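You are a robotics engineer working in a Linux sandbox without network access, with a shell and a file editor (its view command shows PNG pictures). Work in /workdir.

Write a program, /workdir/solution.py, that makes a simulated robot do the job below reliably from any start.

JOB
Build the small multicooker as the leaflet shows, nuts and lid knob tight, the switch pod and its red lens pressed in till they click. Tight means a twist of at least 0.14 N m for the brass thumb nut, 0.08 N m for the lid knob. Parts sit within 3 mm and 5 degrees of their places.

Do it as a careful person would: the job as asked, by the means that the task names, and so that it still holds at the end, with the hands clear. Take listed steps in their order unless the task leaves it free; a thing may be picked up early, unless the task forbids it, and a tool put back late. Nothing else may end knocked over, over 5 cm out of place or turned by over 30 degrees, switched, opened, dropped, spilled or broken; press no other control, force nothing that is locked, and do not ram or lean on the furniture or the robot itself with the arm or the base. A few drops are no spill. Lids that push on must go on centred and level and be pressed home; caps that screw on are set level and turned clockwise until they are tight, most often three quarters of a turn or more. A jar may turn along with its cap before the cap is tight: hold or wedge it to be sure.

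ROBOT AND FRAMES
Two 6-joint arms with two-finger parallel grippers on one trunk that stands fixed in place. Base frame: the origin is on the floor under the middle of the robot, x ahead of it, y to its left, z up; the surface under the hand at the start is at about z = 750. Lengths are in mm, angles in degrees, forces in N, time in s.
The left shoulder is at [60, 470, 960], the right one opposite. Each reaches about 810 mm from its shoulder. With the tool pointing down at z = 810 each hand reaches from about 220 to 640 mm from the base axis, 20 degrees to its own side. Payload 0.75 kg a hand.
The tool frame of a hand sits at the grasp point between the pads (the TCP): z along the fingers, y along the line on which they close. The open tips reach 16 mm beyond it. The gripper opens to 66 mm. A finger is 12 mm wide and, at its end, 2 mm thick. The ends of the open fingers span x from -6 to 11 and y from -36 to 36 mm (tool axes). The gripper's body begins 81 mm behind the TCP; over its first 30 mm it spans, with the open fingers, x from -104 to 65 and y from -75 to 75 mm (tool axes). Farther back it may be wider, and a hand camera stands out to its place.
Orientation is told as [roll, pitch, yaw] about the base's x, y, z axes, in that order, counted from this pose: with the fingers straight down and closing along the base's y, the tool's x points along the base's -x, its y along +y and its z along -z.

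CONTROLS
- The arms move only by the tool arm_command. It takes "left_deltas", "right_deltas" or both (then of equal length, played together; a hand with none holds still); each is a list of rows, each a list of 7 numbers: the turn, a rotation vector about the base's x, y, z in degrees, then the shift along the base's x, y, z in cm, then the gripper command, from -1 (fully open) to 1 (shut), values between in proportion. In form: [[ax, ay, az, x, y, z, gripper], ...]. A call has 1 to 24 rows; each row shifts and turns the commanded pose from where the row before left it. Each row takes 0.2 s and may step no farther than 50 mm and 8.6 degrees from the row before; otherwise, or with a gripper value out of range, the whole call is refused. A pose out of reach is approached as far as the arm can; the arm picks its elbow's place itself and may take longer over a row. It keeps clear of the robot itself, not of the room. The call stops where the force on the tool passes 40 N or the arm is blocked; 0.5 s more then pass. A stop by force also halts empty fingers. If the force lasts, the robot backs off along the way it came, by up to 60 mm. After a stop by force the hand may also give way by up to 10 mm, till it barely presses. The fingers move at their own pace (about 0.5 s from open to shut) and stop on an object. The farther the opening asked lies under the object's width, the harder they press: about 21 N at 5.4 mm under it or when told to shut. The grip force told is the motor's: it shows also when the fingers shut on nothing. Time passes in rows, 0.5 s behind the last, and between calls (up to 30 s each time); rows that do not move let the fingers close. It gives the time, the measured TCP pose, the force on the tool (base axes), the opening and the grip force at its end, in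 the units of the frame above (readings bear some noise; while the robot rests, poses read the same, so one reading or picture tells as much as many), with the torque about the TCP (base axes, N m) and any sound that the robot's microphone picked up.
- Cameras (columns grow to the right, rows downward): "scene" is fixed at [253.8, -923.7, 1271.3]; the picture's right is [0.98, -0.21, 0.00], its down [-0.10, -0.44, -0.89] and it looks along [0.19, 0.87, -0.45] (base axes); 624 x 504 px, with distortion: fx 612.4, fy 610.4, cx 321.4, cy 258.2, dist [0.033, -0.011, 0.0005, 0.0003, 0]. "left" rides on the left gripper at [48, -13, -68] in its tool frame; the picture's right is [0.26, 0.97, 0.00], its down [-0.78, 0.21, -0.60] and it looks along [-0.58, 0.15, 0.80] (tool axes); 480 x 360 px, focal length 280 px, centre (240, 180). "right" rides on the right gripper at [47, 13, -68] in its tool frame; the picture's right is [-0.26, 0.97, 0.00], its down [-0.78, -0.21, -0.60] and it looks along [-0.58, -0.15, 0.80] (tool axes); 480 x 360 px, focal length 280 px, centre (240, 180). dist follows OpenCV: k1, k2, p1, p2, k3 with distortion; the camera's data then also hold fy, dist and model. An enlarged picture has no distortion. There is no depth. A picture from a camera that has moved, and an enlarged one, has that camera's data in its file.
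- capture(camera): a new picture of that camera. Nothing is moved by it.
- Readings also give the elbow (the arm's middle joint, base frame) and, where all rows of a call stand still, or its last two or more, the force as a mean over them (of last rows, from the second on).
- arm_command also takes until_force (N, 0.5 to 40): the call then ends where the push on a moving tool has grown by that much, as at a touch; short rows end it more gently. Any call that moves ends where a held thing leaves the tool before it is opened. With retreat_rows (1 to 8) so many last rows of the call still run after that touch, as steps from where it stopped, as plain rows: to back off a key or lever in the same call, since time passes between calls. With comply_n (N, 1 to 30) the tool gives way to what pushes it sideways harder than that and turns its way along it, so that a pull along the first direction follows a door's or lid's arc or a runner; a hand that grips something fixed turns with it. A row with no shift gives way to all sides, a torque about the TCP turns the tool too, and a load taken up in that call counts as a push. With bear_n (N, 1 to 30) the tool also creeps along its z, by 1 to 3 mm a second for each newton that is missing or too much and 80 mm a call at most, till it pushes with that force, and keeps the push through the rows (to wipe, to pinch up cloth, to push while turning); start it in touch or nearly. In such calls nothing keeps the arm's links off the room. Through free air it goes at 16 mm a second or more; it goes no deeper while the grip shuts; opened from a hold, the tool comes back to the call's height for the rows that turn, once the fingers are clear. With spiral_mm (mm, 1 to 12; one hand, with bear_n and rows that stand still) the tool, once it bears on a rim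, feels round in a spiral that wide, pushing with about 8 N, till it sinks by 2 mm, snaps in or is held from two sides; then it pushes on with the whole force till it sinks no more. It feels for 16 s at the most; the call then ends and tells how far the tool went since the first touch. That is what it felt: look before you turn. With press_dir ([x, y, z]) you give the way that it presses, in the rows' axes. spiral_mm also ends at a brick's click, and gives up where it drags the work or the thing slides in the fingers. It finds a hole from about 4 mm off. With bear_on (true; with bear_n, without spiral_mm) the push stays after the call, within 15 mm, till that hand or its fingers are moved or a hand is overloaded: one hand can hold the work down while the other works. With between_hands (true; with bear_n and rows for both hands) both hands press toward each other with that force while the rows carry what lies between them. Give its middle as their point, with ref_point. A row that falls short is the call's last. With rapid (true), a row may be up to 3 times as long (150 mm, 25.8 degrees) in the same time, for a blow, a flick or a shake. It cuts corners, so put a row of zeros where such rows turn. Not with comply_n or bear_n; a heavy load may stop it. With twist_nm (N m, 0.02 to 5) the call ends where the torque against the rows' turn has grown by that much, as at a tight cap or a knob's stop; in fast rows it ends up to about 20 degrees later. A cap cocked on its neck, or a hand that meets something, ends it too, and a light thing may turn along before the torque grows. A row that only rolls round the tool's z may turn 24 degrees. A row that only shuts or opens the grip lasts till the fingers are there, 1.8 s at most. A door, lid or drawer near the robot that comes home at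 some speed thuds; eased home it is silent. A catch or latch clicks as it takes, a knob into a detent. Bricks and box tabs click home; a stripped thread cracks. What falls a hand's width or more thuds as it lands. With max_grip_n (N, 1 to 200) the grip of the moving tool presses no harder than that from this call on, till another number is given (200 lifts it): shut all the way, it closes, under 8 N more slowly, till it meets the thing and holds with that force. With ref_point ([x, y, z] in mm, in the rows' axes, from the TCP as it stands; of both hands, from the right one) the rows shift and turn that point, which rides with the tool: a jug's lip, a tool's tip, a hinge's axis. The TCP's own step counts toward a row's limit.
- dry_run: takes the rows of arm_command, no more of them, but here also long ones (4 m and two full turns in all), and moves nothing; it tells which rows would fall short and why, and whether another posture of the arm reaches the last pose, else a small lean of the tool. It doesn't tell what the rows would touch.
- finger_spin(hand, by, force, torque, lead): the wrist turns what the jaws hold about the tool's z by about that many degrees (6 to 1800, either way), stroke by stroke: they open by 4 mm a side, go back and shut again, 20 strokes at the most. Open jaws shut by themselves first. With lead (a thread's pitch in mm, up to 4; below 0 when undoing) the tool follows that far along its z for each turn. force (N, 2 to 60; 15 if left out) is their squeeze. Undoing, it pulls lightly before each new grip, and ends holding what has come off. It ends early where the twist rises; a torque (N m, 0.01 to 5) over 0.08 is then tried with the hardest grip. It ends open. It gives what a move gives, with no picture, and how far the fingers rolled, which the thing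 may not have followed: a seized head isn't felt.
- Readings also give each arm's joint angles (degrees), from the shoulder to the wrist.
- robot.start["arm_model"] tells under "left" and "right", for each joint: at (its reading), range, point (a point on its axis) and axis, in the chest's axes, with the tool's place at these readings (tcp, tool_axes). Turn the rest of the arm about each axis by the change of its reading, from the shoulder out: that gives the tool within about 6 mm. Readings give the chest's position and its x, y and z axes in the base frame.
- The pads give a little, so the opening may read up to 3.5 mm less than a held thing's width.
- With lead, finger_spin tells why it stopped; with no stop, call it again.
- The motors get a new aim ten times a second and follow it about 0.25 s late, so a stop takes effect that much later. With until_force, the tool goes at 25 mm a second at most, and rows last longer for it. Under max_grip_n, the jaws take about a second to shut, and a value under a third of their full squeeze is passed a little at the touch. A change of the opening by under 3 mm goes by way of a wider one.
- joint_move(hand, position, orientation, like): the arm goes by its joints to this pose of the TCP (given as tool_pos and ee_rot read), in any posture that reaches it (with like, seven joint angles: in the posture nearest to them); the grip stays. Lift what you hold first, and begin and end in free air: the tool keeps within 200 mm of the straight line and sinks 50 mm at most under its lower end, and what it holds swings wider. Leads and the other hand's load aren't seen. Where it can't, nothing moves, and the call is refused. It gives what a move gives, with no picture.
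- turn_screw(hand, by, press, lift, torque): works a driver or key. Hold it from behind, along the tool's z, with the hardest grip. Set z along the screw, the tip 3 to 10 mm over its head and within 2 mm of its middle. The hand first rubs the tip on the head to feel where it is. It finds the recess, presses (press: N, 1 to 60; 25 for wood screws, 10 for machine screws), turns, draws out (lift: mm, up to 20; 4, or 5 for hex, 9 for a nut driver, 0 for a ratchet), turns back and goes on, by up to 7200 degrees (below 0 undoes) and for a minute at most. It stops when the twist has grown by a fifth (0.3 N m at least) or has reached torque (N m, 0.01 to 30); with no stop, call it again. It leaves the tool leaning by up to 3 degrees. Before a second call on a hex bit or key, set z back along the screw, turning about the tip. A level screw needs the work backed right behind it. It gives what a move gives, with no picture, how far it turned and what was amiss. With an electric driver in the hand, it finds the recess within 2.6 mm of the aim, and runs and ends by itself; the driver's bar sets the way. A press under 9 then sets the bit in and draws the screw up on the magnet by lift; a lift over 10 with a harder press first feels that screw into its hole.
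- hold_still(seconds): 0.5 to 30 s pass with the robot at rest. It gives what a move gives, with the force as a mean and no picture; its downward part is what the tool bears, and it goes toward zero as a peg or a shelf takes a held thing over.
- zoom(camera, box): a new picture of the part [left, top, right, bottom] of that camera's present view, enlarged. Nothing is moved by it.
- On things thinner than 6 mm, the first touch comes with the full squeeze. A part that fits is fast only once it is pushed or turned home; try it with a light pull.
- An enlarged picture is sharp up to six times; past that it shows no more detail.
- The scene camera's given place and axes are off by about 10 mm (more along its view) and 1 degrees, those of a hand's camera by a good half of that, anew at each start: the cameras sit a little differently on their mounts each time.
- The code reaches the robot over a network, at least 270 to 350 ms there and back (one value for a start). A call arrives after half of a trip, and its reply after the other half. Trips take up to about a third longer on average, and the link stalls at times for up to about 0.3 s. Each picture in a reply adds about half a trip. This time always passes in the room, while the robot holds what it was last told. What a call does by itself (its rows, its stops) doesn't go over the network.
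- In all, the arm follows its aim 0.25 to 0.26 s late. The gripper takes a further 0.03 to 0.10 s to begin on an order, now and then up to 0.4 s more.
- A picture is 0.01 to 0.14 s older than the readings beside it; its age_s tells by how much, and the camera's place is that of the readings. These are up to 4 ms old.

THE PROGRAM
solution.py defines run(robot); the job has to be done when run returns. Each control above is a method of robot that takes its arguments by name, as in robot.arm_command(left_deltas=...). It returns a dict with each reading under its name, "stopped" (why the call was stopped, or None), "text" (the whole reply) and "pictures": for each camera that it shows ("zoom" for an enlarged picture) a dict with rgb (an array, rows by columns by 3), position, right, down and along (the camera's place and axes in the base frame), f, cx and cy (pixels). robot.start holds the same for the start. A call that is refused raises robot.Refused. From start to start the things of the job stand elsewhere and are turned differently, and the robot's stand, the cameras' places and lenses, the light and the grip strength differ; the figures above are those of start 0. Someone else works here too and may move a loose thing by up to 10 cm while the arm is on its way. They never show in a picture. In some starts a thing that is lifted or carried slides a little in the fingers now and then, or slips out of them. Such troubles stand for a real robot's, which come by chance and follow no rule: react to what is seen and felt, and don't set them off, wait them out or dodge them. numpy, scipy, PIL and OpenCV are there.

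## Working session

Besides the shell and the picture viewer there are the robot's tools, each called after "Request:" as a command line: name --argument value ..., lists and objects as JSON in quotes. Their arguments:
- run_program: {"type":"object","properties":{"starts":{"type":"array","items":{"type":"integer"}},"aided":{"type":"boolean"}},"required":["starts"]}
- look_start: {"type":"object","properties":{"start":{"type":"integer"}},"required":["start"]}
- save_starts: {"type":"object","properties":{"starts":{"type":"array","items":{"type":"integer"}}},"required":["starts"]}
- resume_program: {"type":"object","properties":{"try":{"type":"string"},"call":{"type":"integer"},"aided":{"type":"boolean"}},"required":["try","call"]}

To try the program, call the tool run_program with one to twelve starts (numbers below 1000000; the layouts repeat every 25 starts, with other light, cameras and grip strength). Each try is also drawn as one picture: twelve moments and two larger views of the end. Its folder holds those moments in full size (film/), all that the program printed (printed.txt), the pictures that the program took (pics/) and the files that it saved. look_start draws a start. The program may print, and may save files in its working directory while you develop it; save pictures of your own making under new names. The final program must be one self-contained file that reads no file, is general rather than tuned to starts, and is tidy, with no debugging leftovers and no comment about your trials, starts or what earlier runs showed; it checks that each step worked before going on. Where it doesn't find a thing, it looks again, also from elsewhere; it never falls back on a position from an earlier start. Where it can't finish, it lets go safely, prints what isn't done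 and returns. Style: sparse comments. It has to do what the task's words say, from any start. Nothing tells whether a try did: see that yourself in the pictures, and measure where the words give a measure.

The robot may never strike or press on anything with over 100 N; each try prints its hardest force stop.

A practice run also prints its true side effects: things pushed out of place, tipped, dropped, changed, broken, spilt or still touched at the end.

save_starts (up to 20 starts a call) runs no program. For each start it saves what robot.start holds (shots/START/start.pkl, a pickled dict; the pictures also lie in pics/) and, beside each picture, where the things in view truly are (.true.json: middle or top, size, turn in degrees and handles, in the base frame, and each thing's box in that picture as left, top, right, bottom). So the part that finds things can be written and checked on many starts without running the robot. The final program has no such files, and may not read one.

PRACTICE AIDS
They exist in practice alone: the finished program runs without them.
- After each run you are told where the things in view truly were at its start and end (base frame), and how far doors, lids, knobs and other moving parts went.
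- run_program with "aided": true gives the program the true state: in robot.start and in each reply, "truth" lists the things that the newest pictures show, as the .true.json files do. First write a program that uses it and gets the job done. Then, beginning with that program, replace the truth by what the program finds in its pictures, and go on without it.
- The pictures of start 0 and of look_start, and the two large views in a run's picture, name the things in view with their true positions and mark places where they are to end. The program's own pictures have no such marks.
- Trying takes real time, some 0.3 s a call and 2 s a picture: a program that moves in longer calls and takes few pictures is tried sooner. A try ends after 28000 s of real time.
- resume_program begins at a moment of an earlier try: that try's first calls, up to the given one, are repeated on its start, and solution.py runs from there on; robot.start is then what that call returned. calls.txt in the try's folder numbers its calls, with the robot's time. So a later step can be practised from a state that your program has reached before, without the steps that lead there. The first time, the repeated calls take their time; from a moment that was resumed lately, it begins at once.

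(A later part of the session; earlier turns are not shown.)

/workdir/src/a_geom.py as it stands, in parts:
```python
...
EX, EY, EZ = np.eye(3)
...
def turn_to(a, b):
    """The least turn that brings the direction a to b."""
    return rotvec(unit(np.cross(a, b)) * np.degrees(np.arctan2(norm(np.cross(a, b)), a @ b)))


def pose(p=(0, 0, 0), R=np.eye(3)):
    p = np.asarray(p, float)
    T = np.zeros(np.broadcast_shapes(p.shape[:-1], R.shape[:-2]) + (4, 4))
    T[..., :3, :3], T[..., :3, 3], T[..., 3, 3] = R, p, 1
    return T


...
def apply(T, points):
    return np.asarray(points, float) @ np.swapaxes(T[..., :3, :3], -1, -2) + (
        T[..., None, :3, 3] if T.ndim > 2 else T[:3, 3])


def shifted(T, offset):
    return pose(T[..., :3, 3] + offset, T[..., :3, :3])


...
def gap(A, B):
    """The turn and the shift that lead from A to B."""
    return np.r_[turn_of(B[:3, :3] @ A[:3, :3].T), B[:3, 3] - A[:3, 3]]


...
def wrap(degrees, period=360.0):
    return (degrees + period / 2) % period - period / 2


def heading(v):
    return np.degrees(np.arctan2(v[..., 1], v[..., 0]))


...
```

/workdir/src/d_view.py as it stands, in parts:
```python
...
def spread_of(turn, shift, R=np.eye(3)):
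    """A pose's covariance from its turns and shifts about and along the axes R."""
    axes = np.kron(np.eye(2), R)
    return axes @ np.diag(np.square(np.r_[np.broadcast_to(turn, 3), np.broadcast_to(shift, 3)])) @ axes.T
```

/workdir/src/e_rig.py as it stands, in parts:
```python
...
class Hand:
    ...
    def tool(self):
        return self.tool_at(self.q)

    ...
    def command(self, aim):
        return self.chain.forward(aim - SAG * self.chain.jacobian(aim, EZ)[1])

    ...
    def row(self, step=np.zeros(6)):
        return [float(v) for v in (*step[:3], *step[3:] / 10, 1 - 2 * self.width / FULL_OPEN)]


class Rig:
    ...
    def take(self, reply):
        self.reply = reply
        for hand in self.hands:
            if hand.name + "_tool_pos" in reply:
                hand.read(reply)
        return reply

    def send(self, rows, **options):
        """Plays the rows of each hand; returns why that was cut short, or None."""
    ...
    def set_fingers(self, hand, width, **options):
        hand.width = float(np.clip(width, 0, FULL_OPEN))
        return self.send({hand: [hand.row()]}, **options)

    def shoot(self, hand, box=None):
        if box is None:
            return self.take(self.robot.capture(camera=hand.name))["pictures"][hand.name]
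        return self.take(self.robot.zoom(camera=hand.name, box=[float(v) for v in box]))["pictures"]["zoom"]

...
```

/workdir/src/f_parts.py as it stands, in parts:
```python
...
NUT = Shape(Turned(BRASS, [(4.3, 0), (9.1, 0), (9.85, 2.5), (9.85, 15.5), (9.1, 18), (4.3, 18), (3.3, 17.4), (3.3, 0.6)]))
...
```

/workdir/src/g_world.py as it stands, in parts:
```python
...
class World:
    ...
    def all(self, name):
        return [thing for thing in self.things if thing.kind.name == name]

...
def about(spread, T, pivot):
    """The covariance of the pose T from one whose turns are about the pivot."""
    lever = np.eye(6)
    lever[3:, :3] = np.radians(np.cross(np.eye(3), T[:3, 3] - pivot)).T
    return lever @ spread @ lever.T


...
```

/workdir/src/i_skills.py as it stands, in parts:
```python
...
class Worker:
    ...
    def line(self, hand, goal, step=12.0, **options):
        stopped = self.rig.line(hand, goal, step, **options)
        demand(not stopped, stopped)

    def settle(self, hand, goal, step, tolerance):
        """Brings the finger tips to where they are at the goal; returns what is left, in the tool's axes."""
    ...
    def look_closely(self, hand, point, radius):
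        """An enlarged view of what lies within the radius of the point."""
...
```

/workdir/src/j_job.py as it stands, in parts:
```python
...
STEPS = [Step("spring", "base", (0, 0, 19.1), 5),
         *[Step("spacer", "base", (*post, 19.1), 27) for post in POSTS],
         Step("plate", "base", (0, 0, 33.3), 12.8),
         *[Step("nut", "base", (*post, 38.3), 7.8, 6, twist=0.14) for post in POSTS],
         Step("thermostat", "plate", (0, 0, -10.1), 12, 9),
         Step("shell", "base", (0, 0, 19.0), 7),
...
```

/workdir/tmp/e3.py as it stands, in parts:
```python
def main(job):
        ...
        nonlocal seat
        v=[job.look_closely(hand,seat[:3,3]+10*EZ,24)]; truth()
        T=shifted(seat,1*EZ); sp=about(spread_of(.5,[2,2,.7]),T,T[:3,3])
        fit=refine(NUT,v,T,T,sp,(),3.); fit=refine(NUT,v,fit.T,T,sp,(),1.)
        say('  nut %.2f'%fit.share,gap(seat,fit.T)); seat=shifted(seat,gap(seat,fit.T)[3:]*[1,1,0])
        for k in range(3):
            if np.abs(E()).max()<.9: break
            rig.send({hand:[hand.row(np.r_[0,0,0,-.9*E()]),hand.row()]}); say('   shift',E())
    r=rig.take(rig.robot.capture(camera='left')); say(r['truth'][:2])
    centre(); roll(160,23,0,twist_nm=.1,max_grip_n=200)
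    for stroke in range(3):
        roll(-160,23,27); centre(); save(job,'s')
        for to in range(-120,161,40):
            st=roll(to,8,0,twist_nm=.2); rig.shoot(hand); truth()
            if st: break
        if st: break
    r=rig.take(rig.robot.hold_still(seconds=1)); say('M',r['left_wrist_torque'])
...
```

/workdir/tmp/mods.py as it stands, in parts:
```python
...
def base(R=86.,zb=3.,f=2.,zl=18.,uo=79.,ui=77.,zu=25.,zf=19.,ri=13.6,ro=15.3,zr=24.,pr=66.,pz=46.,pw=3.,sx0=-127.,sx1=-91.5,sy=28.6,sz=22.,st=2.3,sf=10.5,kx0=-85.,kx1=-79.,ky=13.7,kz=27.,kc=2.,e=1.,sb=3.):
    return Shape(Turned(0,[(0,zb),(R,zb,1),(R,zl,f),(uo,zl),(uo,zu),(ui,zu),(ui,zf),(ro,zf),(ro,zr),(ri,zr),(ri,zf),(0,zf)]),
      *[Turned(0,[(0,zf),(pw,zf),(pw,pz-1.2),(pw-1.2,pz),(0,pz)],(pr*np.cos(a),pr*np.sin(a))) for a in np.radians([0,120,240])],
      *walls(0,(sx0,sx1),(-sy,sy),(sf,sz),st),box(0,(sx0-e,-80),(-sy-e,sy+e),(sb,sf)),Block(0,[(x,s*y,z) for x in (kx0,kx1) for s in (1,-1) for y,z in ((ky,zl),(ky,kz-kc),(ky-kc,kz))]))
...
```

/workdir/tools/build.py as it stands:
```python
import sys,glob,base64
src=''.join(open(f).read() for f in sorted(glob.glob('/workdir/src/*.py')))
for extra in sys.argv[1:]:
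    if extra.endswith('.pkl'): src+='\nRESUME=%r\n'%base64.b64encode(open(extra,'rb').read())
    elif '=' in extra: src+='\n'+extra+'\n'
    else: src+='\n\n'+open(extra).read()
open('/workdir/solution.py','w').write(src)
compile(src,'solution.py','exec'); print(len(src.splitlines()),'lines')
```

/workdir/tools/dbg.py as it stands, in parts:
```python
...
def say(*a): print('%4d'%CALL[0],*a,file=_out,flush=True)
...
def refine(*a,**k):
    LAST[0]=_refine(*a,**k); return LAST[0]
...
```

Request:
resume_program --try "020_start0" --call 177 --aided true

```text
start 0: the program ran to its end; ended at 384 s after 2 calls; force stops 0; side effects: none; picture: runs/021_start0/film.png
truly, at the start (base frame, mm): ceramic spacer middle [336.0, 174.0, 769.0], turned -58.0 degrees; ceramic spacer middle [300.0, 142.0, 769.0], turned -96.0 degrees; ceramic spacer middle [590.0, 161.0, 769.0], turned 115.0 degrees; coil spring middle [495.0, 175.0, 770.0], turned 6.0 degrees; heating plate middle [348.0, 380.0, 769.0], turned -90.0 degrees; round thermostat middle [387.0, 153.0, 774.0], turned 61.0 degrees; cooker shell middle [535.0, 332.0, 806.0], turned -90.0 degrees; small black pot middle [557.0, -160.0, 800.0], turned -166.0 degrees; steel lid middle [337.0, -390.0, 782.0], turned -115.0 degrees; drip cup middle [594.0, -439.0, 768.0], turned -92.0 degrees; paddle holder middle [613.0, -385.0, 785.0], turned -19.0 degrees; rice paddle middle [593.0, 29.0, 829.0], turned -90.0 degrees; brass thumb nut middle [430.0, -95.0, 771.0], turned 12.0 degrees; brass thumb nut middle [288.0, 22.0, 771.0], turned -64.0 degrees; brass thumb nut middle [406.0, -258.0, 771.0], turned 176.0 degrees; switch pod middle [596.0, -304.0, 785.0], turned -12.0 degrees
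truly, at the end (base frame, mm): ceramic spacer middle [386.0, 25.0, 789.0], turned -113.0 degrees; ceramic spacer middle [473.0, 99.0, 789.0], turned 155.0 degrees; coil spring middle [409.0, 87.0, 790.0], turned 105.0 degrees; heating plate middle [403.0, 74.0, 803.0], turned 160.0 degrees; round thermostat middle [442.0, 450.0, 774.0], turned 137.0 degrees; small black pot middle [557.0, -160.0, 800.0], turned -166.0 degrees; steel lid middle [337.0, -390.0, 782.0], turned -115.0 degrees; drip cup middle [594.0, -439.0, 768.0], turned -92.0 degrees; paddle holder middle [613.0, -385.0, 785.0], turned -19.0 degrees; rice paddle middle [593.0, 29.0, 829.0], turned -90.0 degrees; brass thumb nut middle [430.0, -95.0, 771.0], turned 12.0 degrees; brass thumb nut middle [473.0, 99.0, 812.0], turned -120.0 degrees; brass thumb nut middle [406.0, -258.0, 771.0], turned 176.0 degrees; switch pod middle [596.0, -304.0, 785.0], turned -12.0 degrees; pilot lens middle [246.0, 46.0, 760.0], turned 139.0 degrees; lid knob middle [290.0, -157.0, 774.0], turned 53.0 degrees
Traceback (most recent call last):
  File "solution.py", line 2138, in run
    try: main(job)
         ~~~~^^^^^
  File "solution.py", line 2175, in main
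    centre(); roll(160,23,0,twist_nm=.1,max_grip_n=200)
    ~~~~~~^^
  File "solution.py", line 2167, in centre
    v=[job.look_closely(hand,seat[:3,3]+10*EZ,24)]; truth()
                                                    ~~~~~^^
  File "solution.py", line 2158, in truth
    say('   TRUE',[(t['name'][:9],t.get('middle'),t.get('turned',t.get('turn'))) for t in r.get('truth',[]) if any(k in t['name'] for k in ('nut','plate','base')) and t['middle'][2]>775])
                                                                                                                                                                       ~^^^^^^^^^^
KeyError: 'middle'

done 5 calls 179 t=0 cpu=3 wall=4
```

```bash
cd /workdir && cat runs/021_start0/trace.txt | cut -c1-700 | head -3; cat shots/0/pics/*left.true.json | head -c 900
```

```text
 178 [{'name': 'ceramic spacer', 'centre': [386.0, 25.0, 789.0], 'size': [15.0, 15.0, 14.0], 'yaw': -113.0, 'tilt': 0, 'foot_top_z': [782.0, 796.0]}, {'name': 'ceramic spacer', 'centre': [473.0, 99.0, 789.0], 'size': [15.0, 15.0, 14.0], 'yaw': 155.0, 'tilt': 0, 'foot_top_z': [782.0, 796.0]}]
 179 ## Traceback (most recent call last):
  File "solution.py", line 2138, in run
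{"time_s": 0.0, "things": [{"name": "ceramic spacer", "centre": [336.0, 174.0, 769.0], "size": [15.0, 15.0, 14.0], "yaw": -58.0, "tilt": 0, "foot_top_z": [762.0, 776.0]}, {"name": "ceramic spacer", "centre": [300.0, 142.0, 769.0], "size": [15.0, 15.0, 14.0], "yaw": -96.0, "tilt": 0, "foot_top_z": [762.0, 776.0]}, {"name": "ceramic spacer", "centre": [590.0, 161.0, 769.0], "size": [15.0, 15.0, 14.0], "yaw": 115.0, "tilt": 0, "foot_top_z": [762.0, 776.0], "box": [146, 155, 160, 170]}, {"name": "coil spring", "centre": [495.0, 175.0, 770.0], "size": [24.0, 23.0, 16.0], "yaw": 6.0, "tilt": 0, "foot_top_z": [762.0, 778.0], "box": [161, 91, 184, 115]}, {"name": "heating plate", "centre": [348.0, 380.0, 769.0], "size": [133.0, 123.0, 14.0], "yaw": -90.0, "tilt": 0, "foot_top_z": [762.0, 776.0], "box": [347, 0, 474, 83]}, {"name": "round thermostat", "centre": [387.0, 153.0, 774.0], "size": [32.
```

```bash
cd /workdir && sed -i "s/t.get('middle'),t.get('turned',t.get('turn'))/t['centre'],t['yaw']/; s/t\['middle'\]\[2\]/t['centre'][2]/; s/; say(r\['truth'\]\[:2\])//" tmp/e3.py && python tools/build.py tools/dbg.py runs/020_start0/state_177.pkl tmp/e3.py
```

```text
2184 lines
```

Request:
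resume_program --try "020_start0" --call 177 --aided true

```text
start 0: the program ran to its end; ended at 450 s after 44 calls; force stops 0; side effects: none; picture: runs/022_start0/film.png
truly, at the start (base frame, mm): ceramic spacer middle [336.0, 174.0, 769.0], turned -58.0 degrees; ceramic spacer middle [300.0, 142.0, 769.0], turned -96.0 degrees; ceramic spacer middle [590.0, 161.0, 769.0], turned 115.0 degrees; coil spring middle [495.0, 175.0, 770.0], turned 6.0 degrees; heating plate middle [348.0, 380.0, 769.0], turned -90.0 degrees; round thermostat middle [387.0, 153.0, 774.0], turned 61.0 degrees; cooker shell middle [535.0, 332.0, 806.0], turned -90.0 degrees; small black pot middle [557.0, -160.0, 800.0], turned -166.0 degrees; steel lid middle [337.0, -390.0, 782.0], turned -115.0 degrees; drip cup middle [594.0, -439.0, 768.0], turned -92.0 degrees; paddle holder middle [613.0, -385.0, 785.0], turned -19.0 degrees; rice paddle middle [593.0, 29.0, 829.0], turned -90.0 degrees; brass thumb nut middle [430.0, -95.0, 771.0], turned 12.0 degrees; brass thumb nut middle [288.0, 22.0, 771.0], turned -64.0 degrees; brass thumb nut middle [406.0, -258.0, 771.0], turned 176.0 degrees; switch pod middle [596.0, -304.0, 785.0], turned -12.0 degrees
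truly, at the end (base frame, mm): ceramic spacer middle [482.0, 99.0, 789.0], turned 149.0 degrees; coil spring middle [418.0, 94.0, 790.0], turned 98.0 degrees; heating plate middle [410.0, 82.0, 803.0], turned 155.0 degrees; round thermostat middle [442.0, 450.0, 774.0], turned 137.0 degrees; cooker shell middle [535.0, 332.0, 806.0], turned -90.0 degrees; small black pot middle [557.0, -160.0, 800.0], turned -166.0 degrees; steel lid middle [337.0, -390.0, 782.0], turned -115.0 degrees; drip cup middle [594.0, -439.0, 768.0], turned -92.0 degrees; paddle holder middle [613.0, -385.0, 785.0], turned -19.0 degrees; rice paddle middle [594.0, 29.0, 829.0], turned -90.0 degrees; brass thumb nut middle [430.0, -95.0, 771.0], turned 12.0 degrees; brass thumb nut middle [482.0, 100.0, 810.0], turned -90.0 degrees; brass thumb nut middle [406.0, -258.0, 771.0], turned 176.0 degrees; switch pod middle [596.0, -304.0, 785.0], turned -12.0 degrees; pilot lens middle [246.0, 46.0, 760.0], turned 139.0 degrees; lid knob middle [290.0, -157.0, 774.0], turned 53.0 degrees
done 5 calls 221 t=449 cpu=4 wall=189
```

```bash
cd /workdir && cat runs/022_start0/trace.txt | cut -c1-200
```

```text
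 179    TRUE [('heating p', [403.0, 74.0, 803.0], 160.0), ('brass thu', [473.0, 99.0, 812.0], -120.0)]
 179   nut 0.68 [-1.2 -0.8 -0.   1.6  0.   0.9]
 180    shift [-1.  -1.7  2.8]
 181    shift [ 0.1 -2.5  3.1]
 182    shift [ 1.1 -2.9  1.9]
 183 roll 160 q6 160 [3.1 1.2 0.7] F [ 0.4 -2.   0.3] M [0.06, 0.03, 0.05] 18.5 21.3 391.7
 184 roll -160 q6 -159 [ 0.7  2.3 -0.6] F [-2.3  1.8 -0.8] M [0.03, 0.01, -0.07] 26.4 0.0 395.7
 185    TRUE [('heating p', [404.0, 76.0, 803.0], 162.0), ('brass thu', [473.0, 102.0, 811.0], -83.0)]
 185   nut 0.65 [-1.  -0.4 -0.  -0.1  2.1  0.9]
 185 ===== s t=396 cpu=4 wall=29
 186 roll -120 q6 -120 [-0.  -0.6 -0.5] F [ 0.  -0.2  2.1] M [0.07, 0.07, 0.1] 19.0 21.3 398.8
 187    TRUE [('heating p', [405.0, 76.0, 803.0], 162.0), ('brass thu', [474.0, 102.0, 811.0], -121.0)]
 188 roll -80 q6 -80 [-0.5 -0.5 -0.7] F [ 3.8 -3.2  4.6] M [0.12, 0.07, 0.05] 19.0 21.0 401.7
 189    TRUE [('heating p', [405.0, 76.0, 803.0], 162.0), ('brass thu', [474.0, 102.0, 811.0], -162.0)]
 190 roll -40 q6 -40 [-0.7  0.2 -0.7] F [ 0.9 -2.5  1.6] M [0.13, 0.09, 0.1] 19.0 21.4 404.5
 191    TRUE [('heating p', [405.0, 76.0, 803.0], 162.0), ('brass thu', [474.0, 102.0, 811.0], 158.0), ('cooker ba', [389.0, 84.0, 785.0], -78.0)]
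 192 roll 0 q6 0 [-0.4  1.1 -0.9] F [-1.2  0.7 -0.1] M [0.01, -0.17, 0.06] 19.0 20.9 407.4
 193    TRUE [('heating p', [405.0, 76.0, 803.0], 162.0), ('brass thu', [474.0, 102.0, 810.0], 118.0)]
 194 roll 40 q6 40 [ 0.1  1.4 -1.1] F [-1.7  1.4 -0.4] M [0.02, -0.15, 0.06] 19.0 20.9 410.2
 195    TRUE [('heating p', [405.0, 76.0, 803.0], 162.0), ('brass thu', [474.0, 102.0, 810.0], 78.0)]
 196 roll 80 q6 80 [ 0.8  1.2 -1.1] F [ 2.  -0.7  1.7] M [0.09, 0.14, 0.07] 19.0 21.5 413.0
 197    TRUE [('heating p', [405.0, 76.0, 803.0], 162.0), ('brass thu', [474.0, 102.0, 810.0], 38.0), ('cooker ba', [389.0, 84.0, 785.0], -78.0)]
 198 roll 120 q6 120 [ 1.1  0.7 -1.2] F [ 0.1 -1.3  2.2] M [0.1, 0.01, 0.06] 19.0 21.0 415.8
 199    TRUE [('heating p', [405.0, 76.0, 803.0], 162.0), ('brass thu', [474.0, 102.0, 810.0], -2.0)]
 200 roll 160 q6 160 [ 1.  -0.2 -1.4] F [-0.8  0.8  1. ] M [0.0, -0.08, 0.07] 19.0 20.8 418.6
 201    TRUE [('heating p', [405.0, 76.0, 803.0], 162.0), ('brass thu', [474.0, 102.0, 810.0], -42.0)]
 202 roll -160 q6 -158 [-0.2  0.3 -2.3] F [-5.8  4.2  0. ] M [-0.02, -0.01, -0.02] 27.0 0.0 423.4
 203    TRUE [('heating p', [405.0, 75.0, 803.0], 162.0), ('brass thu', [474.0, 102.0, 810.0], -42.0)]
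 203   nut 0.69 [-0.9 -0.9 -0.   0.8 -0.   0.5]
 204    shift [ 0.3 -0.8  1.3]
 205    shift [ 0.9 -1.3  1.5]
 206    shift [ 1.4 -1.7  0.4]
 206 ===== s t=428 cpu=4 wall=126
 207 roll -120 q6 -120 [-1.2 -3.5  0.2] F [ 4.5 -4.4  5.7] M [0.05, 0.09, 0.08] 18.5 21.0 430.3
 208    TRUE [('heating p', [405.0, 75.0, 803.0], 162.0), ('brass thu', [474.0, 102.0, 810.0], -72.0)]
 209 roll -80 q6 -79 [-5.2 -3.6  0.1] F [ 1.3 -2.5  3.5] M [-0.05, 0.07, 0.13] 17.1 20.9 434.0
 210    TRUE [('heating p', [405.0, 75.0, 803.0], 162.0), ('brass thu', [474.0, 102.0, 810.0], -83.0)]
 211 roll -40 q6 -39 [-7.2 -0.4 -0.3] F [-0.9  1.4  8.3] M [0.05, 0.13, 0.03] 1.8 20.7 437.3
 212    TRUE [('heating p', [410.0, 82.0, 803.0], 155.0), ('brass thu', [482.0, 100.0, 810.0], -90.0)]
 213 STOPPED arm_command stopped in row 1 (left hand): the held thing left the tool; the commanded pose is now the measured one
 213 roll 0 q6 -39 [-7.1  0.2 -0.2] F [-1.2  1.4  2.7] M [-0.01, -0.07, 0.0] 0.0 16.7 439.0
 214    TRUE [('heating p', [410.0, 82.0, 803.0], 155.0), ('brass thu', [482.0, 100.0, 810.0], -90.0)]
 215 M [0.11, 0.01, 0.03]
 216 roll -19 q6 -20 [-7.9  1.1 -0. ] F [-3.8  4.4  0.2] M [-0.02, 0.0, 0.03] 0.0 16.7 443.8
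 217    TRUE [('heating p', [410.0, 82.0, 803.0], 155.0), ('brass thu', [482.0, 100.0, 810.0], -90.0)]
 219   touch [ 0.2 -0.2  0.1  0.6  1.2 -2.7] F [ 2.  -1.4 -2.9]
 221    TRUE [('heating p', [410.0, 82.0, 803.0], 155.0), ('brass thu', [482.0, 100.0, 810.0], -90.0)]
 221 ===== end t=449 cpu=4 wall=189
```

```bash
cd /workdir && cat > tmp/e4.py <<'EOF'
def main(job):
    step=STEPS[job.done]; base=job.world.all('base')[0]; hand=job.hands[0]; rig=job.rig; nut=hand.held; side=hand.chain.side
    seat=shifted(base.T@step.seat,[2.3,2.1,0])
    def E(): return (apply(hand.tool,[2.7,0,16])-(seat[:3,3]+11*EZ))@hand.tool[:3,:3]
    def truth():
        r=rig.robot.last
        say('   TRUE',[(t['name'][:9],t['centre'],t['yaw']) for t in r.get('truth',[]) if any(k in t['name'] for k in ('nut','plate')) and t['centre'][2]>775])
    def roll(by,pace,width,**o):
        n=int(abs(by)/pace)+1; axis=hand.command(hand.aim)[:3,2]
        c=hand.row(gap(hand.command(hand.aim),hand.command(hand.q))); hand.aim=hand.q
        hand.width=width
        st=rig.send({hand:[c,hand.row()]+[hand.row(np.r_[axis*by/n,0,0,0])]*n},**o)
        if not st: hand.aim=hand.aim+[0,0,0,0,0,side*by]
        say('roll %.0f'%by,o,'q6 %.1f'%(side*hand.q[5]),E(),'F',hand.force,'M',rig.reply['left_wrist_torque'],hand.opening,rig.reply['left_grasp_force'],NOW[0]); return st
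    def centre():
        nonlocal seat
        rig.set_fingers(hand,27)
        v=[job.look_closely(hand,seat[:3,3]+10*EZ,24)]; truth()
        T=shifted(seat,1*EZ); sp=about(spread_of(.5,[2,2,.7]),T,T[:3,3])
        fit=refine(NUT,v,T,T,sp,(),3.); fit=refine(NUT,v,fit.T,T,sp,(),1.)
        say('  nut %.2f'%fit.share,gap(seat,fit.T)); seat=shifted(seat,gap(seat,fit.T)[3:]*[1,1,0])
        R=turn_to(hand.tool[:3,2],-EZ)@hand.tool[:3,:3]
        job.settle(hand,pose(seat[:3,3]+11*EZ-R@[2.7,0,16],R),6,.8)
    hand.aim=hand.q; hand.lessons=0
    centre(); roll(100,8,0,twist_nm=.06); say(rig.reply['text'][:700])
    for tq in (.1,.14,.17,.2,.25):
        centre(); roll(24,2,0,twist_nm=tq)
        r=rig.take(rig.robot.hold_still(seconds=1)); say('M',r['left_wrist_torque'])
    centre()
    r=rig.take(rig.robot.finger_spin(hand='left',by=30,force=21,torque=.2)); say(r['text'][:900]); rig.shoot(hand); truth()
EOF
python tools/build.py tools/dbg.py runs/022_start0/state_206.pkl tmp/e4.py
```

```text
2180 lines
```

Request:
resume_program --try "022_start0" --call 206 --aided true

```text
start 0: the program ran to its end; ended at 511 s after 49 calls; force stops 0; side effects: none; picture: runs/023_start0/film.png
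truly, at the start (base frame, mm): ceramic spacer middle [336.0, 174.0, 769.0], turned -58.0 degrees; ceramic spacer middle [300.0, 142.0, 769.0], turned -96.0 degrees; ceramic spacer middle [590.0, 161.0, 769.0], turned 115.0 degrees; coil spring middle [495.0, 175.0, 770.0], turned 6.0 degrees; heating plate middle [348.0, 380.0, 769.0], turned -90.0 degrees; round thermostat middle [387.0, 153.0, 774.0], turned 61.0 degrees; cooker shell middle [535.0, 332.0, 806.0], turned -90.0 degrees; small black pot middle [557.0, -160.0, 800.0], turned -166.0 degrees; steel lid middle [337.0, -390.0, 782.0], turned -115.0 degrees; drip cup middle [594.0, -439.0, 768.0], turned -92.0 degrees; paddle holder middle [613.0, -385.0, 785.0], turned -19.0 degrees; rice paddle middle [593.0, 29.0, 829.0], turned -90.0 degrees; brass thumb nut middle [430.0, -95.0, 771.0], turned 12.0 degrees; brass thumb nut middle [288.0, 22.0, 771.0], turned -64.0 degrees; brass thumb nut middle [406.0, -258.0, 771.0], turned 176.0 degrees; switch pod middle [596.0, -304.0, 785.0], turned -12.0 degrees
truly, at the end (base frame, mm): ceramic spacer middle [478.0, 101.0, 789.0], turned 156.0 degrees; heating plate middle [409.0, 77.0, 803.0], turned 161.0 degrees; round thermostat middle [442.0, 450.0, 774.0], turned 137.0 degrees; small black pot middle [557.0, -160.0, 800.0], turned -166.0 degrees; steel lid middle [337.0, -390.0, 782.0], turned -115.0 degrees; drip cup middle [594.0, -439.0, 768.0], turned -92.0 degrees; paddle holder middle [613.0, -385.0, 785.0], turned -19.0 degrees; rice paddle middle [593.0, 29.0, 829.0], turned -90.0 degrees; brass thumb nut middle [430.0, -95.0, 771.0], turned 12.0 degrees; brass thumb nut middle [478.0, 102.0, 810.0], turned -93.0 degrees; brass thumb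 nut middle [406.0, -258.0, 771.0], turned 176.0 degrees; switch pod middle [596.0, -304.0, 785.0], turned -12.0 degrees; pilot lens middle [246.0, 46.0, 760.0], turned 139.0 degrees; lid knob middle [290.0, -157.0, 774.0], turned 53.0 degrees; cooker base middle [392.0, 85.0, 785.0], turned -79.0 degrees; cooker kit board middle [450.0, 30.0, 769.0], turned -90.0 degrees
done 5 calls 255 t=511 cpu=4 wall=186
```

```bash
cd /workdir && cat runs/023_start0/trace.txt | cut -c1-250
```

```text
 208    TRUE [('heating p', [405.0, 76.0, 803.0], 162.0), ('brass thu', [474.0, 102.0, 810.0], -42.0)]
 208   nut 0.66 [-1.1 -1.1 -0.   0.3 -0.1  0.7]
 213   settle [ 0.2 -0.3  0.9] 5
 214 roll 100 {'twist_nm': 0.06} q6 -59.4 [ 0.2  4.2 -2.1] F [ 0.  -0.6 -1.3] M [0.06, -0.01, 0.22] 18.5 20.8 440.5
 214 time_s: 440.5
left_tool_pos: [477.2, 109.9, 830.9]
left_ee_rot: [1.0, 1.3, 19.1]
left_contact_force: [0.0, -0.6, -1.3]
left_wrist_torque: [0.06, -0.01, 0.22]
left_opening: 18.5
left_grasp_force: 20.8
left_joint angles: [40.6, 49.5, 0.0, 55.7, 0.7, 76.3, 59.4]
left_elbow: [265.2, 295.4, 1109.8]
right_tool_pos: [332.9, -530.1, 1009.0]
right_ee_rot: [-0.9, 0.7, 5.3]
right_contact_force: [-0.5, -0.3, 0.0]
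right_wrist_torque: [-0.04, 0.0, -0.02]
right_opening: 66.0
right_grasp_force: 0.0
right_joint angles: [-11.7, -13.8, 0.0, 114.7, -1.1, 79.5, -16.8]
right_elbow: [46.1, -466.6, 1266.4]
left joints allow a turn about the tool's z of: [230.0, -110.0]
chest position: [-0.1, 0.0, 960.1]
chest axes:
 216    TRUE [('heating p', [405.0, 77.0, 803.0], 163.0), ('brass thu', [473.0, 105.0, 810.0], -85.0)]
 216   nut 0.57 [-0.6  1.  -0.  -1.6  3.4  0.7]
 221   settle [-0.6  1.4  1.9] 5
 222 roll 24 {'twist_nm': 0.1} q6 -35.2 [ 0.7 -0.2 -2.5] F [-2.6  2.2 -1.1] M [-0.02, -0.03, 0.12] 18.6 20.8 453.3
 223 M [0.04, -0.06, 0.03]
 225    TRUE [('heating p', [406.0, 78.0, 803.0], 163.0), ('brass thu', [475.0, 105.0, 810.0], -86.0)]
 225   nut 0.55 [-0.2  1.3  0.   1.1 -0.5  0.7]
 226   settle [ 0.7 -1.1 -0. ] 1
 227 roll 24 {'twist_nm': 0.14} q6 -11.5 [ 1.2  0.4 -1.6] F [-4.4  3.4  0.2] M [0.01, -0.05, 0.19] 18.6 20.5 463.2
 228 M [-0.02, 0.01, 0.1]
 230    TRUE [('heating p', [407.0, 78.0, 803.0], 162.0), ('brass thu', [476.0, 105.0, 810.0], -87.0)]
 230   nut 0.75 [0.1 0.9 0.  1.1 0.  0.7]
 235   settle [-0.9 -0.9  1.6] 5
 236 roll 24 {'twist_nm': 0.17} q6 12.1 [ 1.3  0.7 -1.9] F [-1.6  1.6  0.4] M [0.06, 0.07, 0.19] 18.1 21.1 478.1
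 237 M [-0.06, 0.02, 0.14]
 239    TRUE [('heating p', [408.0, 78.0, 803.0], 162.0), ('brass thu', [477.0, 104.0, 810.0], -87.0)]
 239   nut 0.77 [ 0.3  0.7  0.   0.8 -0.4  0.8]
 240   settle [ 1.8 -2.   5.2] 1
 241 STOPPED arm_command stopped in row 9 (left hand): the held thing left the tool; the commanded pose is now the measured one
 241 roll 24 {'twist_nm': 0.2} q6 21.1 [-2.7  2.3 -8. ] F [-0.5  0.4 -0.5] M [-0.06, -0.03, -0.05] 0.0 15.6 486.4
 242 M [-0.03, -0.02, -0.06]
 244    TRUE [('heating p', [408.0, 78.0, 803.0], 162.0), ('brass thu', [477.0, 104.0, 810.0], -92.0)]
 244   nut 0.72 [1.2 1.2 0.  0.4 0.3 0.8]
 245   settle [-0.7 -0.6  0.7] 1
 246 roll 24 {'twist_nm': 0.25} q6 44.3 [1.1 0.6 0.7] F [ 0.3  0.  -0.5] M [0.06, -0.04, 0.11] 19.0 21.2 495.7
 247 M [0.06, -0.02, 0.05]
 249    TRUE [('heating p', [408.0, 78.0, 803.0], 162.0), ('brass thu', [477.0, 104.0, 810.0], -92.0)]
 249   nut 0.79 [1.6 0.5 0.  0.3 0.6 0.6]
 253   settle [-0.  -0.1 -0.4] 4
 254 time_s: 510.6
left_tool_pos: [479.4, 105.0, 830.4]
left_ee_rot: [-1.0, 0.4, -115.4]
left_contact_force: [1.9, -0.8, -2.0]
left_mean force: [1.63, -1.62, -2.1]
left_wrist_torque: [-0.06, -0.01, -0.01]
left_opening: 30.1
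left_grasp_force: 0.2
left_joint angles: [41.1, 50.5, 0.0, 54.0, -0.1, 76.6, -74.4]
left_elbow: [261.2, 290.8, 1105.6]
right_tool_pos: [332.9, -530.1, 1009.0]
right_ee_rot: [-0.9, 0.7, 5.3]
right_contact_force: [0.2, 0.4, 0.0]
right_mean force: [-0.03, 0.06, 0.05]
right_wrist_torque: [0.04, 0.0, -0.04]
right_opening: 66.0
right_grasp_force: 0.2
right_joint angles: [-11.7, -13.8, 0.0, 114.7, -1.1, 79.5, -16.8]
right_elbow: [46.1, -466.6, 1266.4]
chest position: [-0.1, 0.0, 960.1]
chest axes: [[1.0, 0.0, 0.0], [0.0, 1.0, 0.0], [0.0, 0.0, 1.0]]
fingers rolled: 30.0
strokes: 1
 255    TRUE [('heating p', [409.0, 77.0, 803.0], 161.0), ('brass thu', [478.0, 102.0, 810.0], -93.0)]
 255 ===== end t=511 cpu=4 wall=186
```

```bash
cd /workdir && cat > tmp/e5.py <<'EOF'
def main(job):
    step=STEPS[job.done]; base=job.world.all('base')[0]; hand=job.hands[0]; rig=job.rig; nut=job.world.all('nut')[0]; side=hand.chain.side
    seat=shifted(base.T@step.seat,[6.5,2.5,0]); depth=11
    def E(): return (apply(hand.tool,[2.7,0,16])-(seat[:3,3]+depth*EZ))@hand.tool[:3,:3]
    def truth():
        r=rig.robot.last
        say('   TRUE',[(t['name'][:9],t['centre'],t['yaw']) for t in r.get('truth',[]) if any(k in t['name'] for k in ('nut','plate')) and t['centre'][2]>775])
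    def roll(by,pace,**o):
        n=int(abs(by)/pace)+1; axis=hand.command(hand.aim)[:3,2]
        st=rig.send({hand:[hand.row(np.r_[axis*by/n,0,0,0])]*n},**o)
        if not st: hand.aim=hand.aim+[0,0,0,0,0,side*by]
        say('roll %.0f'%by,o,'q6 %.1f'%(side*hand.q[5]),'lag %.1f'%(side*(hand.aim-hand.q)[5]),E(),'F',hand.force,'M',rig.reply['left_wrist_torque'],hand.opening,rig.reply['left_grasp_force'],NOW[0]); return st
    def grip():
        c=hand.row(gap(hand.command(hand.aim),hand.command(hand.q))); hand.aim=hand.q; hand.width=0; rig.send({hand:[c,hand.row()]})
    def centre(d):
        nonlocal seat,depth
        rig.set_fingers(hand,27)
        v=[job.look_closely(hand,seat[:3,3]+10*EZ,24)]; truth()
        T=shifted(seat,1*EZ); sp=about(spread_of(.5,[2,2,.7]),T,T[:3,3])
        fit=refine(NUT,v,T,T,sp,(),3.); fit=refine(NUT,v,fit.T,T,sp,(),1.)
        say('  nut %.2f'%fit.share,gap(seat,fit.T)); seat=shifted(seat,gap(seat,fit.T)[3:]*[1,1,0])
        R=turn_to(hand.tool[:3,2],-EZ)@hand.tool[:3,:3]; depth=d
        job.settle(hand,pose(seat[:3,3]+depth*EZ-R@[2.7,0,16],R),6,.9)
    hand.aim=hand.q; hand.lessons=0
    out=heading(seat[:3,3]-base.T[:3,3])
    def align(): roll(wrap(heading(hand.tool[:3,0])-out-15,180),23)
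    rig.line(hand,shifted(hand.tool,15*EZ)); 
    for tq in (.02,.04): roll(-60,8); roll(60,8,twist_nm=tq)
    roll(-120,23); roll(120,23,twist_nm=.02)
    align(); centre(23)
    for d in (11,4):
        centre(d); grip()
        for k in range(7): roll(5,2)
        rig.set_fingers(hand,27); align()
    for tq in (.02,.04,.08):
        centre(4); grip(); roll(30,4,twist_nm=tq); rig.set_fingers(hand,27); align()
    centre(11)
EOF
python tools/build.py tools/dbg.py runs/023_start0/state_255.pkl tmp/e5.py
```

```text
2187 lines
```

Request:
resume_program --try "023_start0" --call 255 --aided true

```text
start 0: the program ran to its end; ended at 648 s after 69 calls; force stops 0; side effects: none; picture: runs/024_start0/film.png
truly, at the start (base frame, mm): ceramic spacer middle [336.0, 174.0, 769.0], turned -58.0 degrees; ceramic spacer middle [300.0, 142.0, 769.0], turned -96.0 degrees; ceramic spacer middle [590.0, 161.0, 769.0], turned 115.0 degrees; coil spring middle [495.0, 175.0, 770.0], turned 6.0 degrees; heating plate middle [348.0, 380.0, 769.0], turned -90.0 degrees; round thermostat middle [387.0, 153.0, 774.0], turned 61.0 degrees; cooker shell middle [535.0, 332.0, 806.0], turned -90.0 degrees; small black pot middle [557.0, -160.0, 800.0], turned -166.0 degrees; steel lid middle [337.0, -390.0, 782.0], turned -115.0 degrees; drip cup middle [594.0, -439.0, 768.0], turned -92.0 degrees; paddle holder middle [613.0, -385.0, 785.0], turned -19.0 degrees; rice paddle middle [593.0, 29.0, 829.0], turned -90.0 degrees; brass thumb nut middle [430.0, -95.0, 771.0], turned 12.0 degrees; brass thumb nut middle [288.0, 22.0, 771.0], turned -64.0 degrees; brass thumb nut middle [406.0, -258.0, 771.0], turned 176.0 degrees; switch pod middle [596.0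, -304.0, 785.0], turned -12.0 degrees
truly, at the end (base frame, mm): ceramic spacer middle [370.0, 141.0, 789.0], turned -15.0 degrees; ceramic spacer middle [477.0, 103.0, 789.0], turned 155.0 degrees; coil spring middle [413.0, 90.0, 790.0], turned 105.0 degrees; heating plate middle [408.0, 79.0, 803.0], turned 160.0 degrees; small black pot middle [557.0, -160.0, 800.0], turned -166.0 degrees; steel lid middle [337.0, -390.0, 782.0], turned -115.0 degrees; drip cup middle [594.0, -439.0, 768.0], turned -92.0 degrees; paddle holder middle [613.0, -385.0, 785.0], turned -19.0 degrees; rice paddle middle [594.0, 29.0, 829.0], turned -90.0 degrees; brass thumb nut middle [430.0, -95.0, 771.0], turned 12.0 degrees; brass thumb nut middle [477.0, 103.0, 810.0], turned -91.0 degrees; brass thumb nut middle [406.0, -258.0, 771.0], turned 176.0 degrees; switch pod middle [596.0, -304.0, 785.0], turned -12.0 degrees; pilot lens middle [246.0, 46.0, 760.0], turned 139.0 degrees; lid knob middle [290.0, -157.0, 774.0], turned 53.0 degrees; cooker base middle [392.0, 87.0, 785.0], turned -79.0 degrees
done 5 calls 324 t=647 cpu=4 wall=232
```

```bash
cd /workdir && cat runs/024_start0/trace.txt | cut -c1-200
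```

```text
 257 roll -60 {} q6 69.3 lag -0.4 [ 0.9 -0.3 10.1] F [ 4.2 -3.8 -1.7] M [0.06, 0.04, -0.06] 26.6 0.0 552.6
 258 roll 60 {'twist_nm': 0.02} q6 128.7 lag 0.2 [0.4 0.8 8.6] F [-1.8  1.6 -1.3] M [-0.05, -0.02, 0.05] 26.6 0.1 556.3
 259 roll -60 {} q6 69.5 lag -0.6 [ 0.6 -0.2  9.1] F [ 5.5 -4.9 -1.5] M [-0.01, 0.01, -0.04] 26.6 0.0 558.8
 260 roll 60 {'twist_nm': 0.04} q6 128.5 lag 0.4 [1.6 0.9 7.2] F [ 1.7 -2.6 -1.2] M [-0.02, 0.02, 0.06] 26.6 0.1 562.9
 261 roll -120 {} q6 9.4 lag -0.5 [ 1.  -0.8  7.5] F [ 6.5 -5.3 -0.9] M [0.0, 0.06, -0.02] 26.6 0.1 565.0
 262 roll 120 {'twist_nm': 0.02} q6 128.2 lag 0.7 [-0.8  1.7  7.2] F [-0.6  0.4 -1.5] M [-0.02, -0.03, 0.04] 26.5 0.3 567.4
 263 roll -15 {} q6 114.6 lag -0.6 [-0.1  1.5  5. ] F [ 2.7 -1.1 -0.7] M [0.04, 0.04, -0.04] 27.0 0.2 568.4
 265    TRUE [('heating p', [407.0, 78.0, 803.0], 161.0), ('brass thu', [477.0, 103.0, 810.0], -89.0)]
 265   nut 0.70 [ 0.1 -0.7  0.  -1.5  1.9  0.5]
 270   settle [ 1.   1.9 -3.2] 5
 272    TRUE [('heating p', [407.0, 78.0, 803.0], 161.0), ('brass thu', [477.0, 103.0, 810.0], -89.0)]
 272   nut 0.75 [ 0.5 -0.5  0.   0.1  0.1  0.7]
 276   settle [ 0.1 -0.1 -0. ] 4
 278 roll 5 {} q6 119.3 lag 0.5 [-0.2  0.1  0.3] F [-1.3  0.5  1.5] M [-0.02, -0.07, 0.06] 18.4 21.4 586.8
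 279 roll 5 {} q6 124.2 lag 0.6 [-0.4  0.2  0.3] F [-4.8  3.6  0.4] M [-0.09, -0.07, 0.23] 18.4 21.3 588.2
 280 roll 5 {} q6 129.1 lag 0.7 [-0.7  0.3 -0.1] F [-4.7  4.1  0.9] M [0.0, -0.08, 0.21] 18.8 20.7 589.7
 281 roll 5 {} q6 134.2 lag 0.6 [-0.1  0.7 -0.1] F [-0.5  2.  -0.7] M [0.01, 0.0, 0.22] 18.8 20.9 591.3
 282 roll 5 {} q6 139.3 lag 0.5 [-0.3  0.6 -0.1] F [-4.6  4.  -0.1] M [-0.05, -0.07, 0.19] 18.9 21.4 592.9
 283 roll 5 {} q6 144.2 lag 0.6 [-0.1  0.8 -0.1] F [-2.6  2.7 -0.3] M [-0.04, -0.04, 0.13] 18.9 21.1 594.3
 284 roll 5 {} q6 149.2 lag 0.6 [ 0.3  1.2 -0.2] F [-1.1  2.2  1.5] M [-0.01, 0.02, 0.14] 18.9 21.1 595.7
 286 roll -36 {} q6 114.8 lag -0.8 [-0.1  0.8 -0.2] F [ 0.  -1.1  0.7] M [0.06, 0.03, -0.04] 26.6 0.0 598.6
 288    TRUE [('heating p', [408.0, 78.0, 803.0], 160.0), ('brass thu', [477.0, 103.0, 810.0], -90.0)]
 288   nut 0.72 [ 0.6 -0.5  0.   0.6 -0.7  0.7]
 289   settle [-0.7 -0.  -0.6] 1
 291 roll 5 {} q6 118.8 lag 0.5 [0.7 0.2 0.9] F [ 1.  -0.3 -0.2] M [0.04, -0.03, 0.07] 18.8 21.0 604.7
 292 roll 5 {} q6 123.5 lag 0.8 [0.7 0.2 0.9] F [-1.7  1.   0. ] M [0.01, -0.03, 0.2] 18.3 21.4 606.3
 293 roll 5 {} q6 128.5 lag 0.8 [0.6 0.2 0.8] F [-1.8  1.1 -1.1] M [0.03, -0.04, 0.27] 18.3 20.9 607.9
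 294 roll 5 {} q6 133.7 lag 0.6 [0.  0.4 0.8] F [-3.6  4.   0.3] M [-0.02, -0.05, 0.22] 18.9 20.8 609.4
 295 roll 5 {} q6 138.8 lag 0.5 [0.4 1.2 0.8] F [ 1.  -0.6  0.6] M [0.01, 0.01, 0.16] 19.0 20.8 610.9
 296 roll 5 {} q6 143.7 lag 0.6 [0.5 1.1 0.9] F [ 0.9  0.  -0.2] M [0.05, 0.0, 0.12] 19.0 21.4 612.3
 297 roll 5 {} q6 149.1 lag 0.2 [0.9 1.3 0.8] F [-3.3  3.2  0.7] M [0.04, -0.05, 0.1] 19.0 20.9 613.8
 299 roll -35 {} q6 114.8 lag -0.8 [0.6 0.2 0.8] F [1.1 0.  0. ] M [0.05, 0.03, -0.07] 27.0 0.2 617.1
 301    TRUE [('heating p', [408.0, 78.0, 803.0], 160.0), ('brass thu', [478.0, 102.0, 810.0], -92.0)]
 301   nut 0.72 [ 0.5 -0.6  0.   0.2 -0.6  0.6]
 302   settle [ 0.1  0.5 -0. ] 1
 304 STOPPED arm_command stopped in row 3 (left hand): the torque grew by the amount asked; the commanded pose is now the measured one
 304 roll 30 {'twist_nm': 0.02} q6 121.8 lag -0.0 [ 0.2  0.4 -0.4] F [ 1.8 -0.7  1.1] M [0.06, 0.04, -0.23] 18.2 20.8 623.1
 306 roll -8 {} q6 113.6 lag 0.2 [ 0.6 -0.1 -0.3] F [-0.9  1.7 -0.1] M [-0.07, 0.02, -0.02] 27.3 0.1 625.5
 308    TRUE [('heating p', [408.0, 78.0, 803.0], 160.0), ('brass thu', [478.0, 102.0, 810.0], -92.0)]
 308   nut 0.72 [ 0.5 -0.6  0.  -0.  -0.2  0.6]
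 309   settle [ 0.4 -0.4 -0.7] 1
 311 STOPPED arm_command stopped in row 3 (left hand): the torque grew by the amount asked; the commanded pose is now the measured one
 311 roll 30 {'twist_nm': 0.04} q6 121.6 lag -0.0 [-0.4 -0.3  0.5] F [ 1.7 -0.3  1.1] M [0.03, 0.04, -0.23] 18.4 21.6 631.7
 313 roll -8 {} q6 113.3 lag 0.6 [-0.2 -1.3  0.6] F [ 0.7 -1.   0.4] M [0.02, 0.05, -0.03] 27.2 0.0 634.1
 315    TRUE [('heating p', [408.0, 78.0, 803.0], 160.0), ('brass thu', [478.0, 103.0, 810.0], -91.0)]
 315   nut 0.70 [ 0.4 -0.5  0.  -0.3  0.7  0.5]
 316   settle [ 0.3  0.5 -0.5] 1
 318 STOPPED arm_command stopped in row 4 (left hand): the torque grew by the amount asked; the commanded pose is now the measured one
 318 roll 30 {'twist_nm': 0.08} q6 122.1 lag -0.0 [-0.2  0.   0.4] F [ 1.  -0.3  0.3] M [0.05, 0.04, -0.23] 18.7 21.2 640.3
 320 roll -8 {} q6 113.7 lag 0.2 [-0.1 -0.6  0.5] F [ 0.6 -0.5  0.5] M [0.06, -0.03, -0.07] 27.4 0.0 642.8
 322    TRUE [('heating p', [408.0, 79.0, 803.0], 160.0), ('brass thu', [477.0, 103.0, 810.0], -91.0)]
 322   nut 0.74 [ 0.6 -0.6  0.   0.   0.5  0.6]
 324   settle [-0.2 -0.1 -0.4] 2
 324 ===== end t=647 cpu=4 wall=232
```

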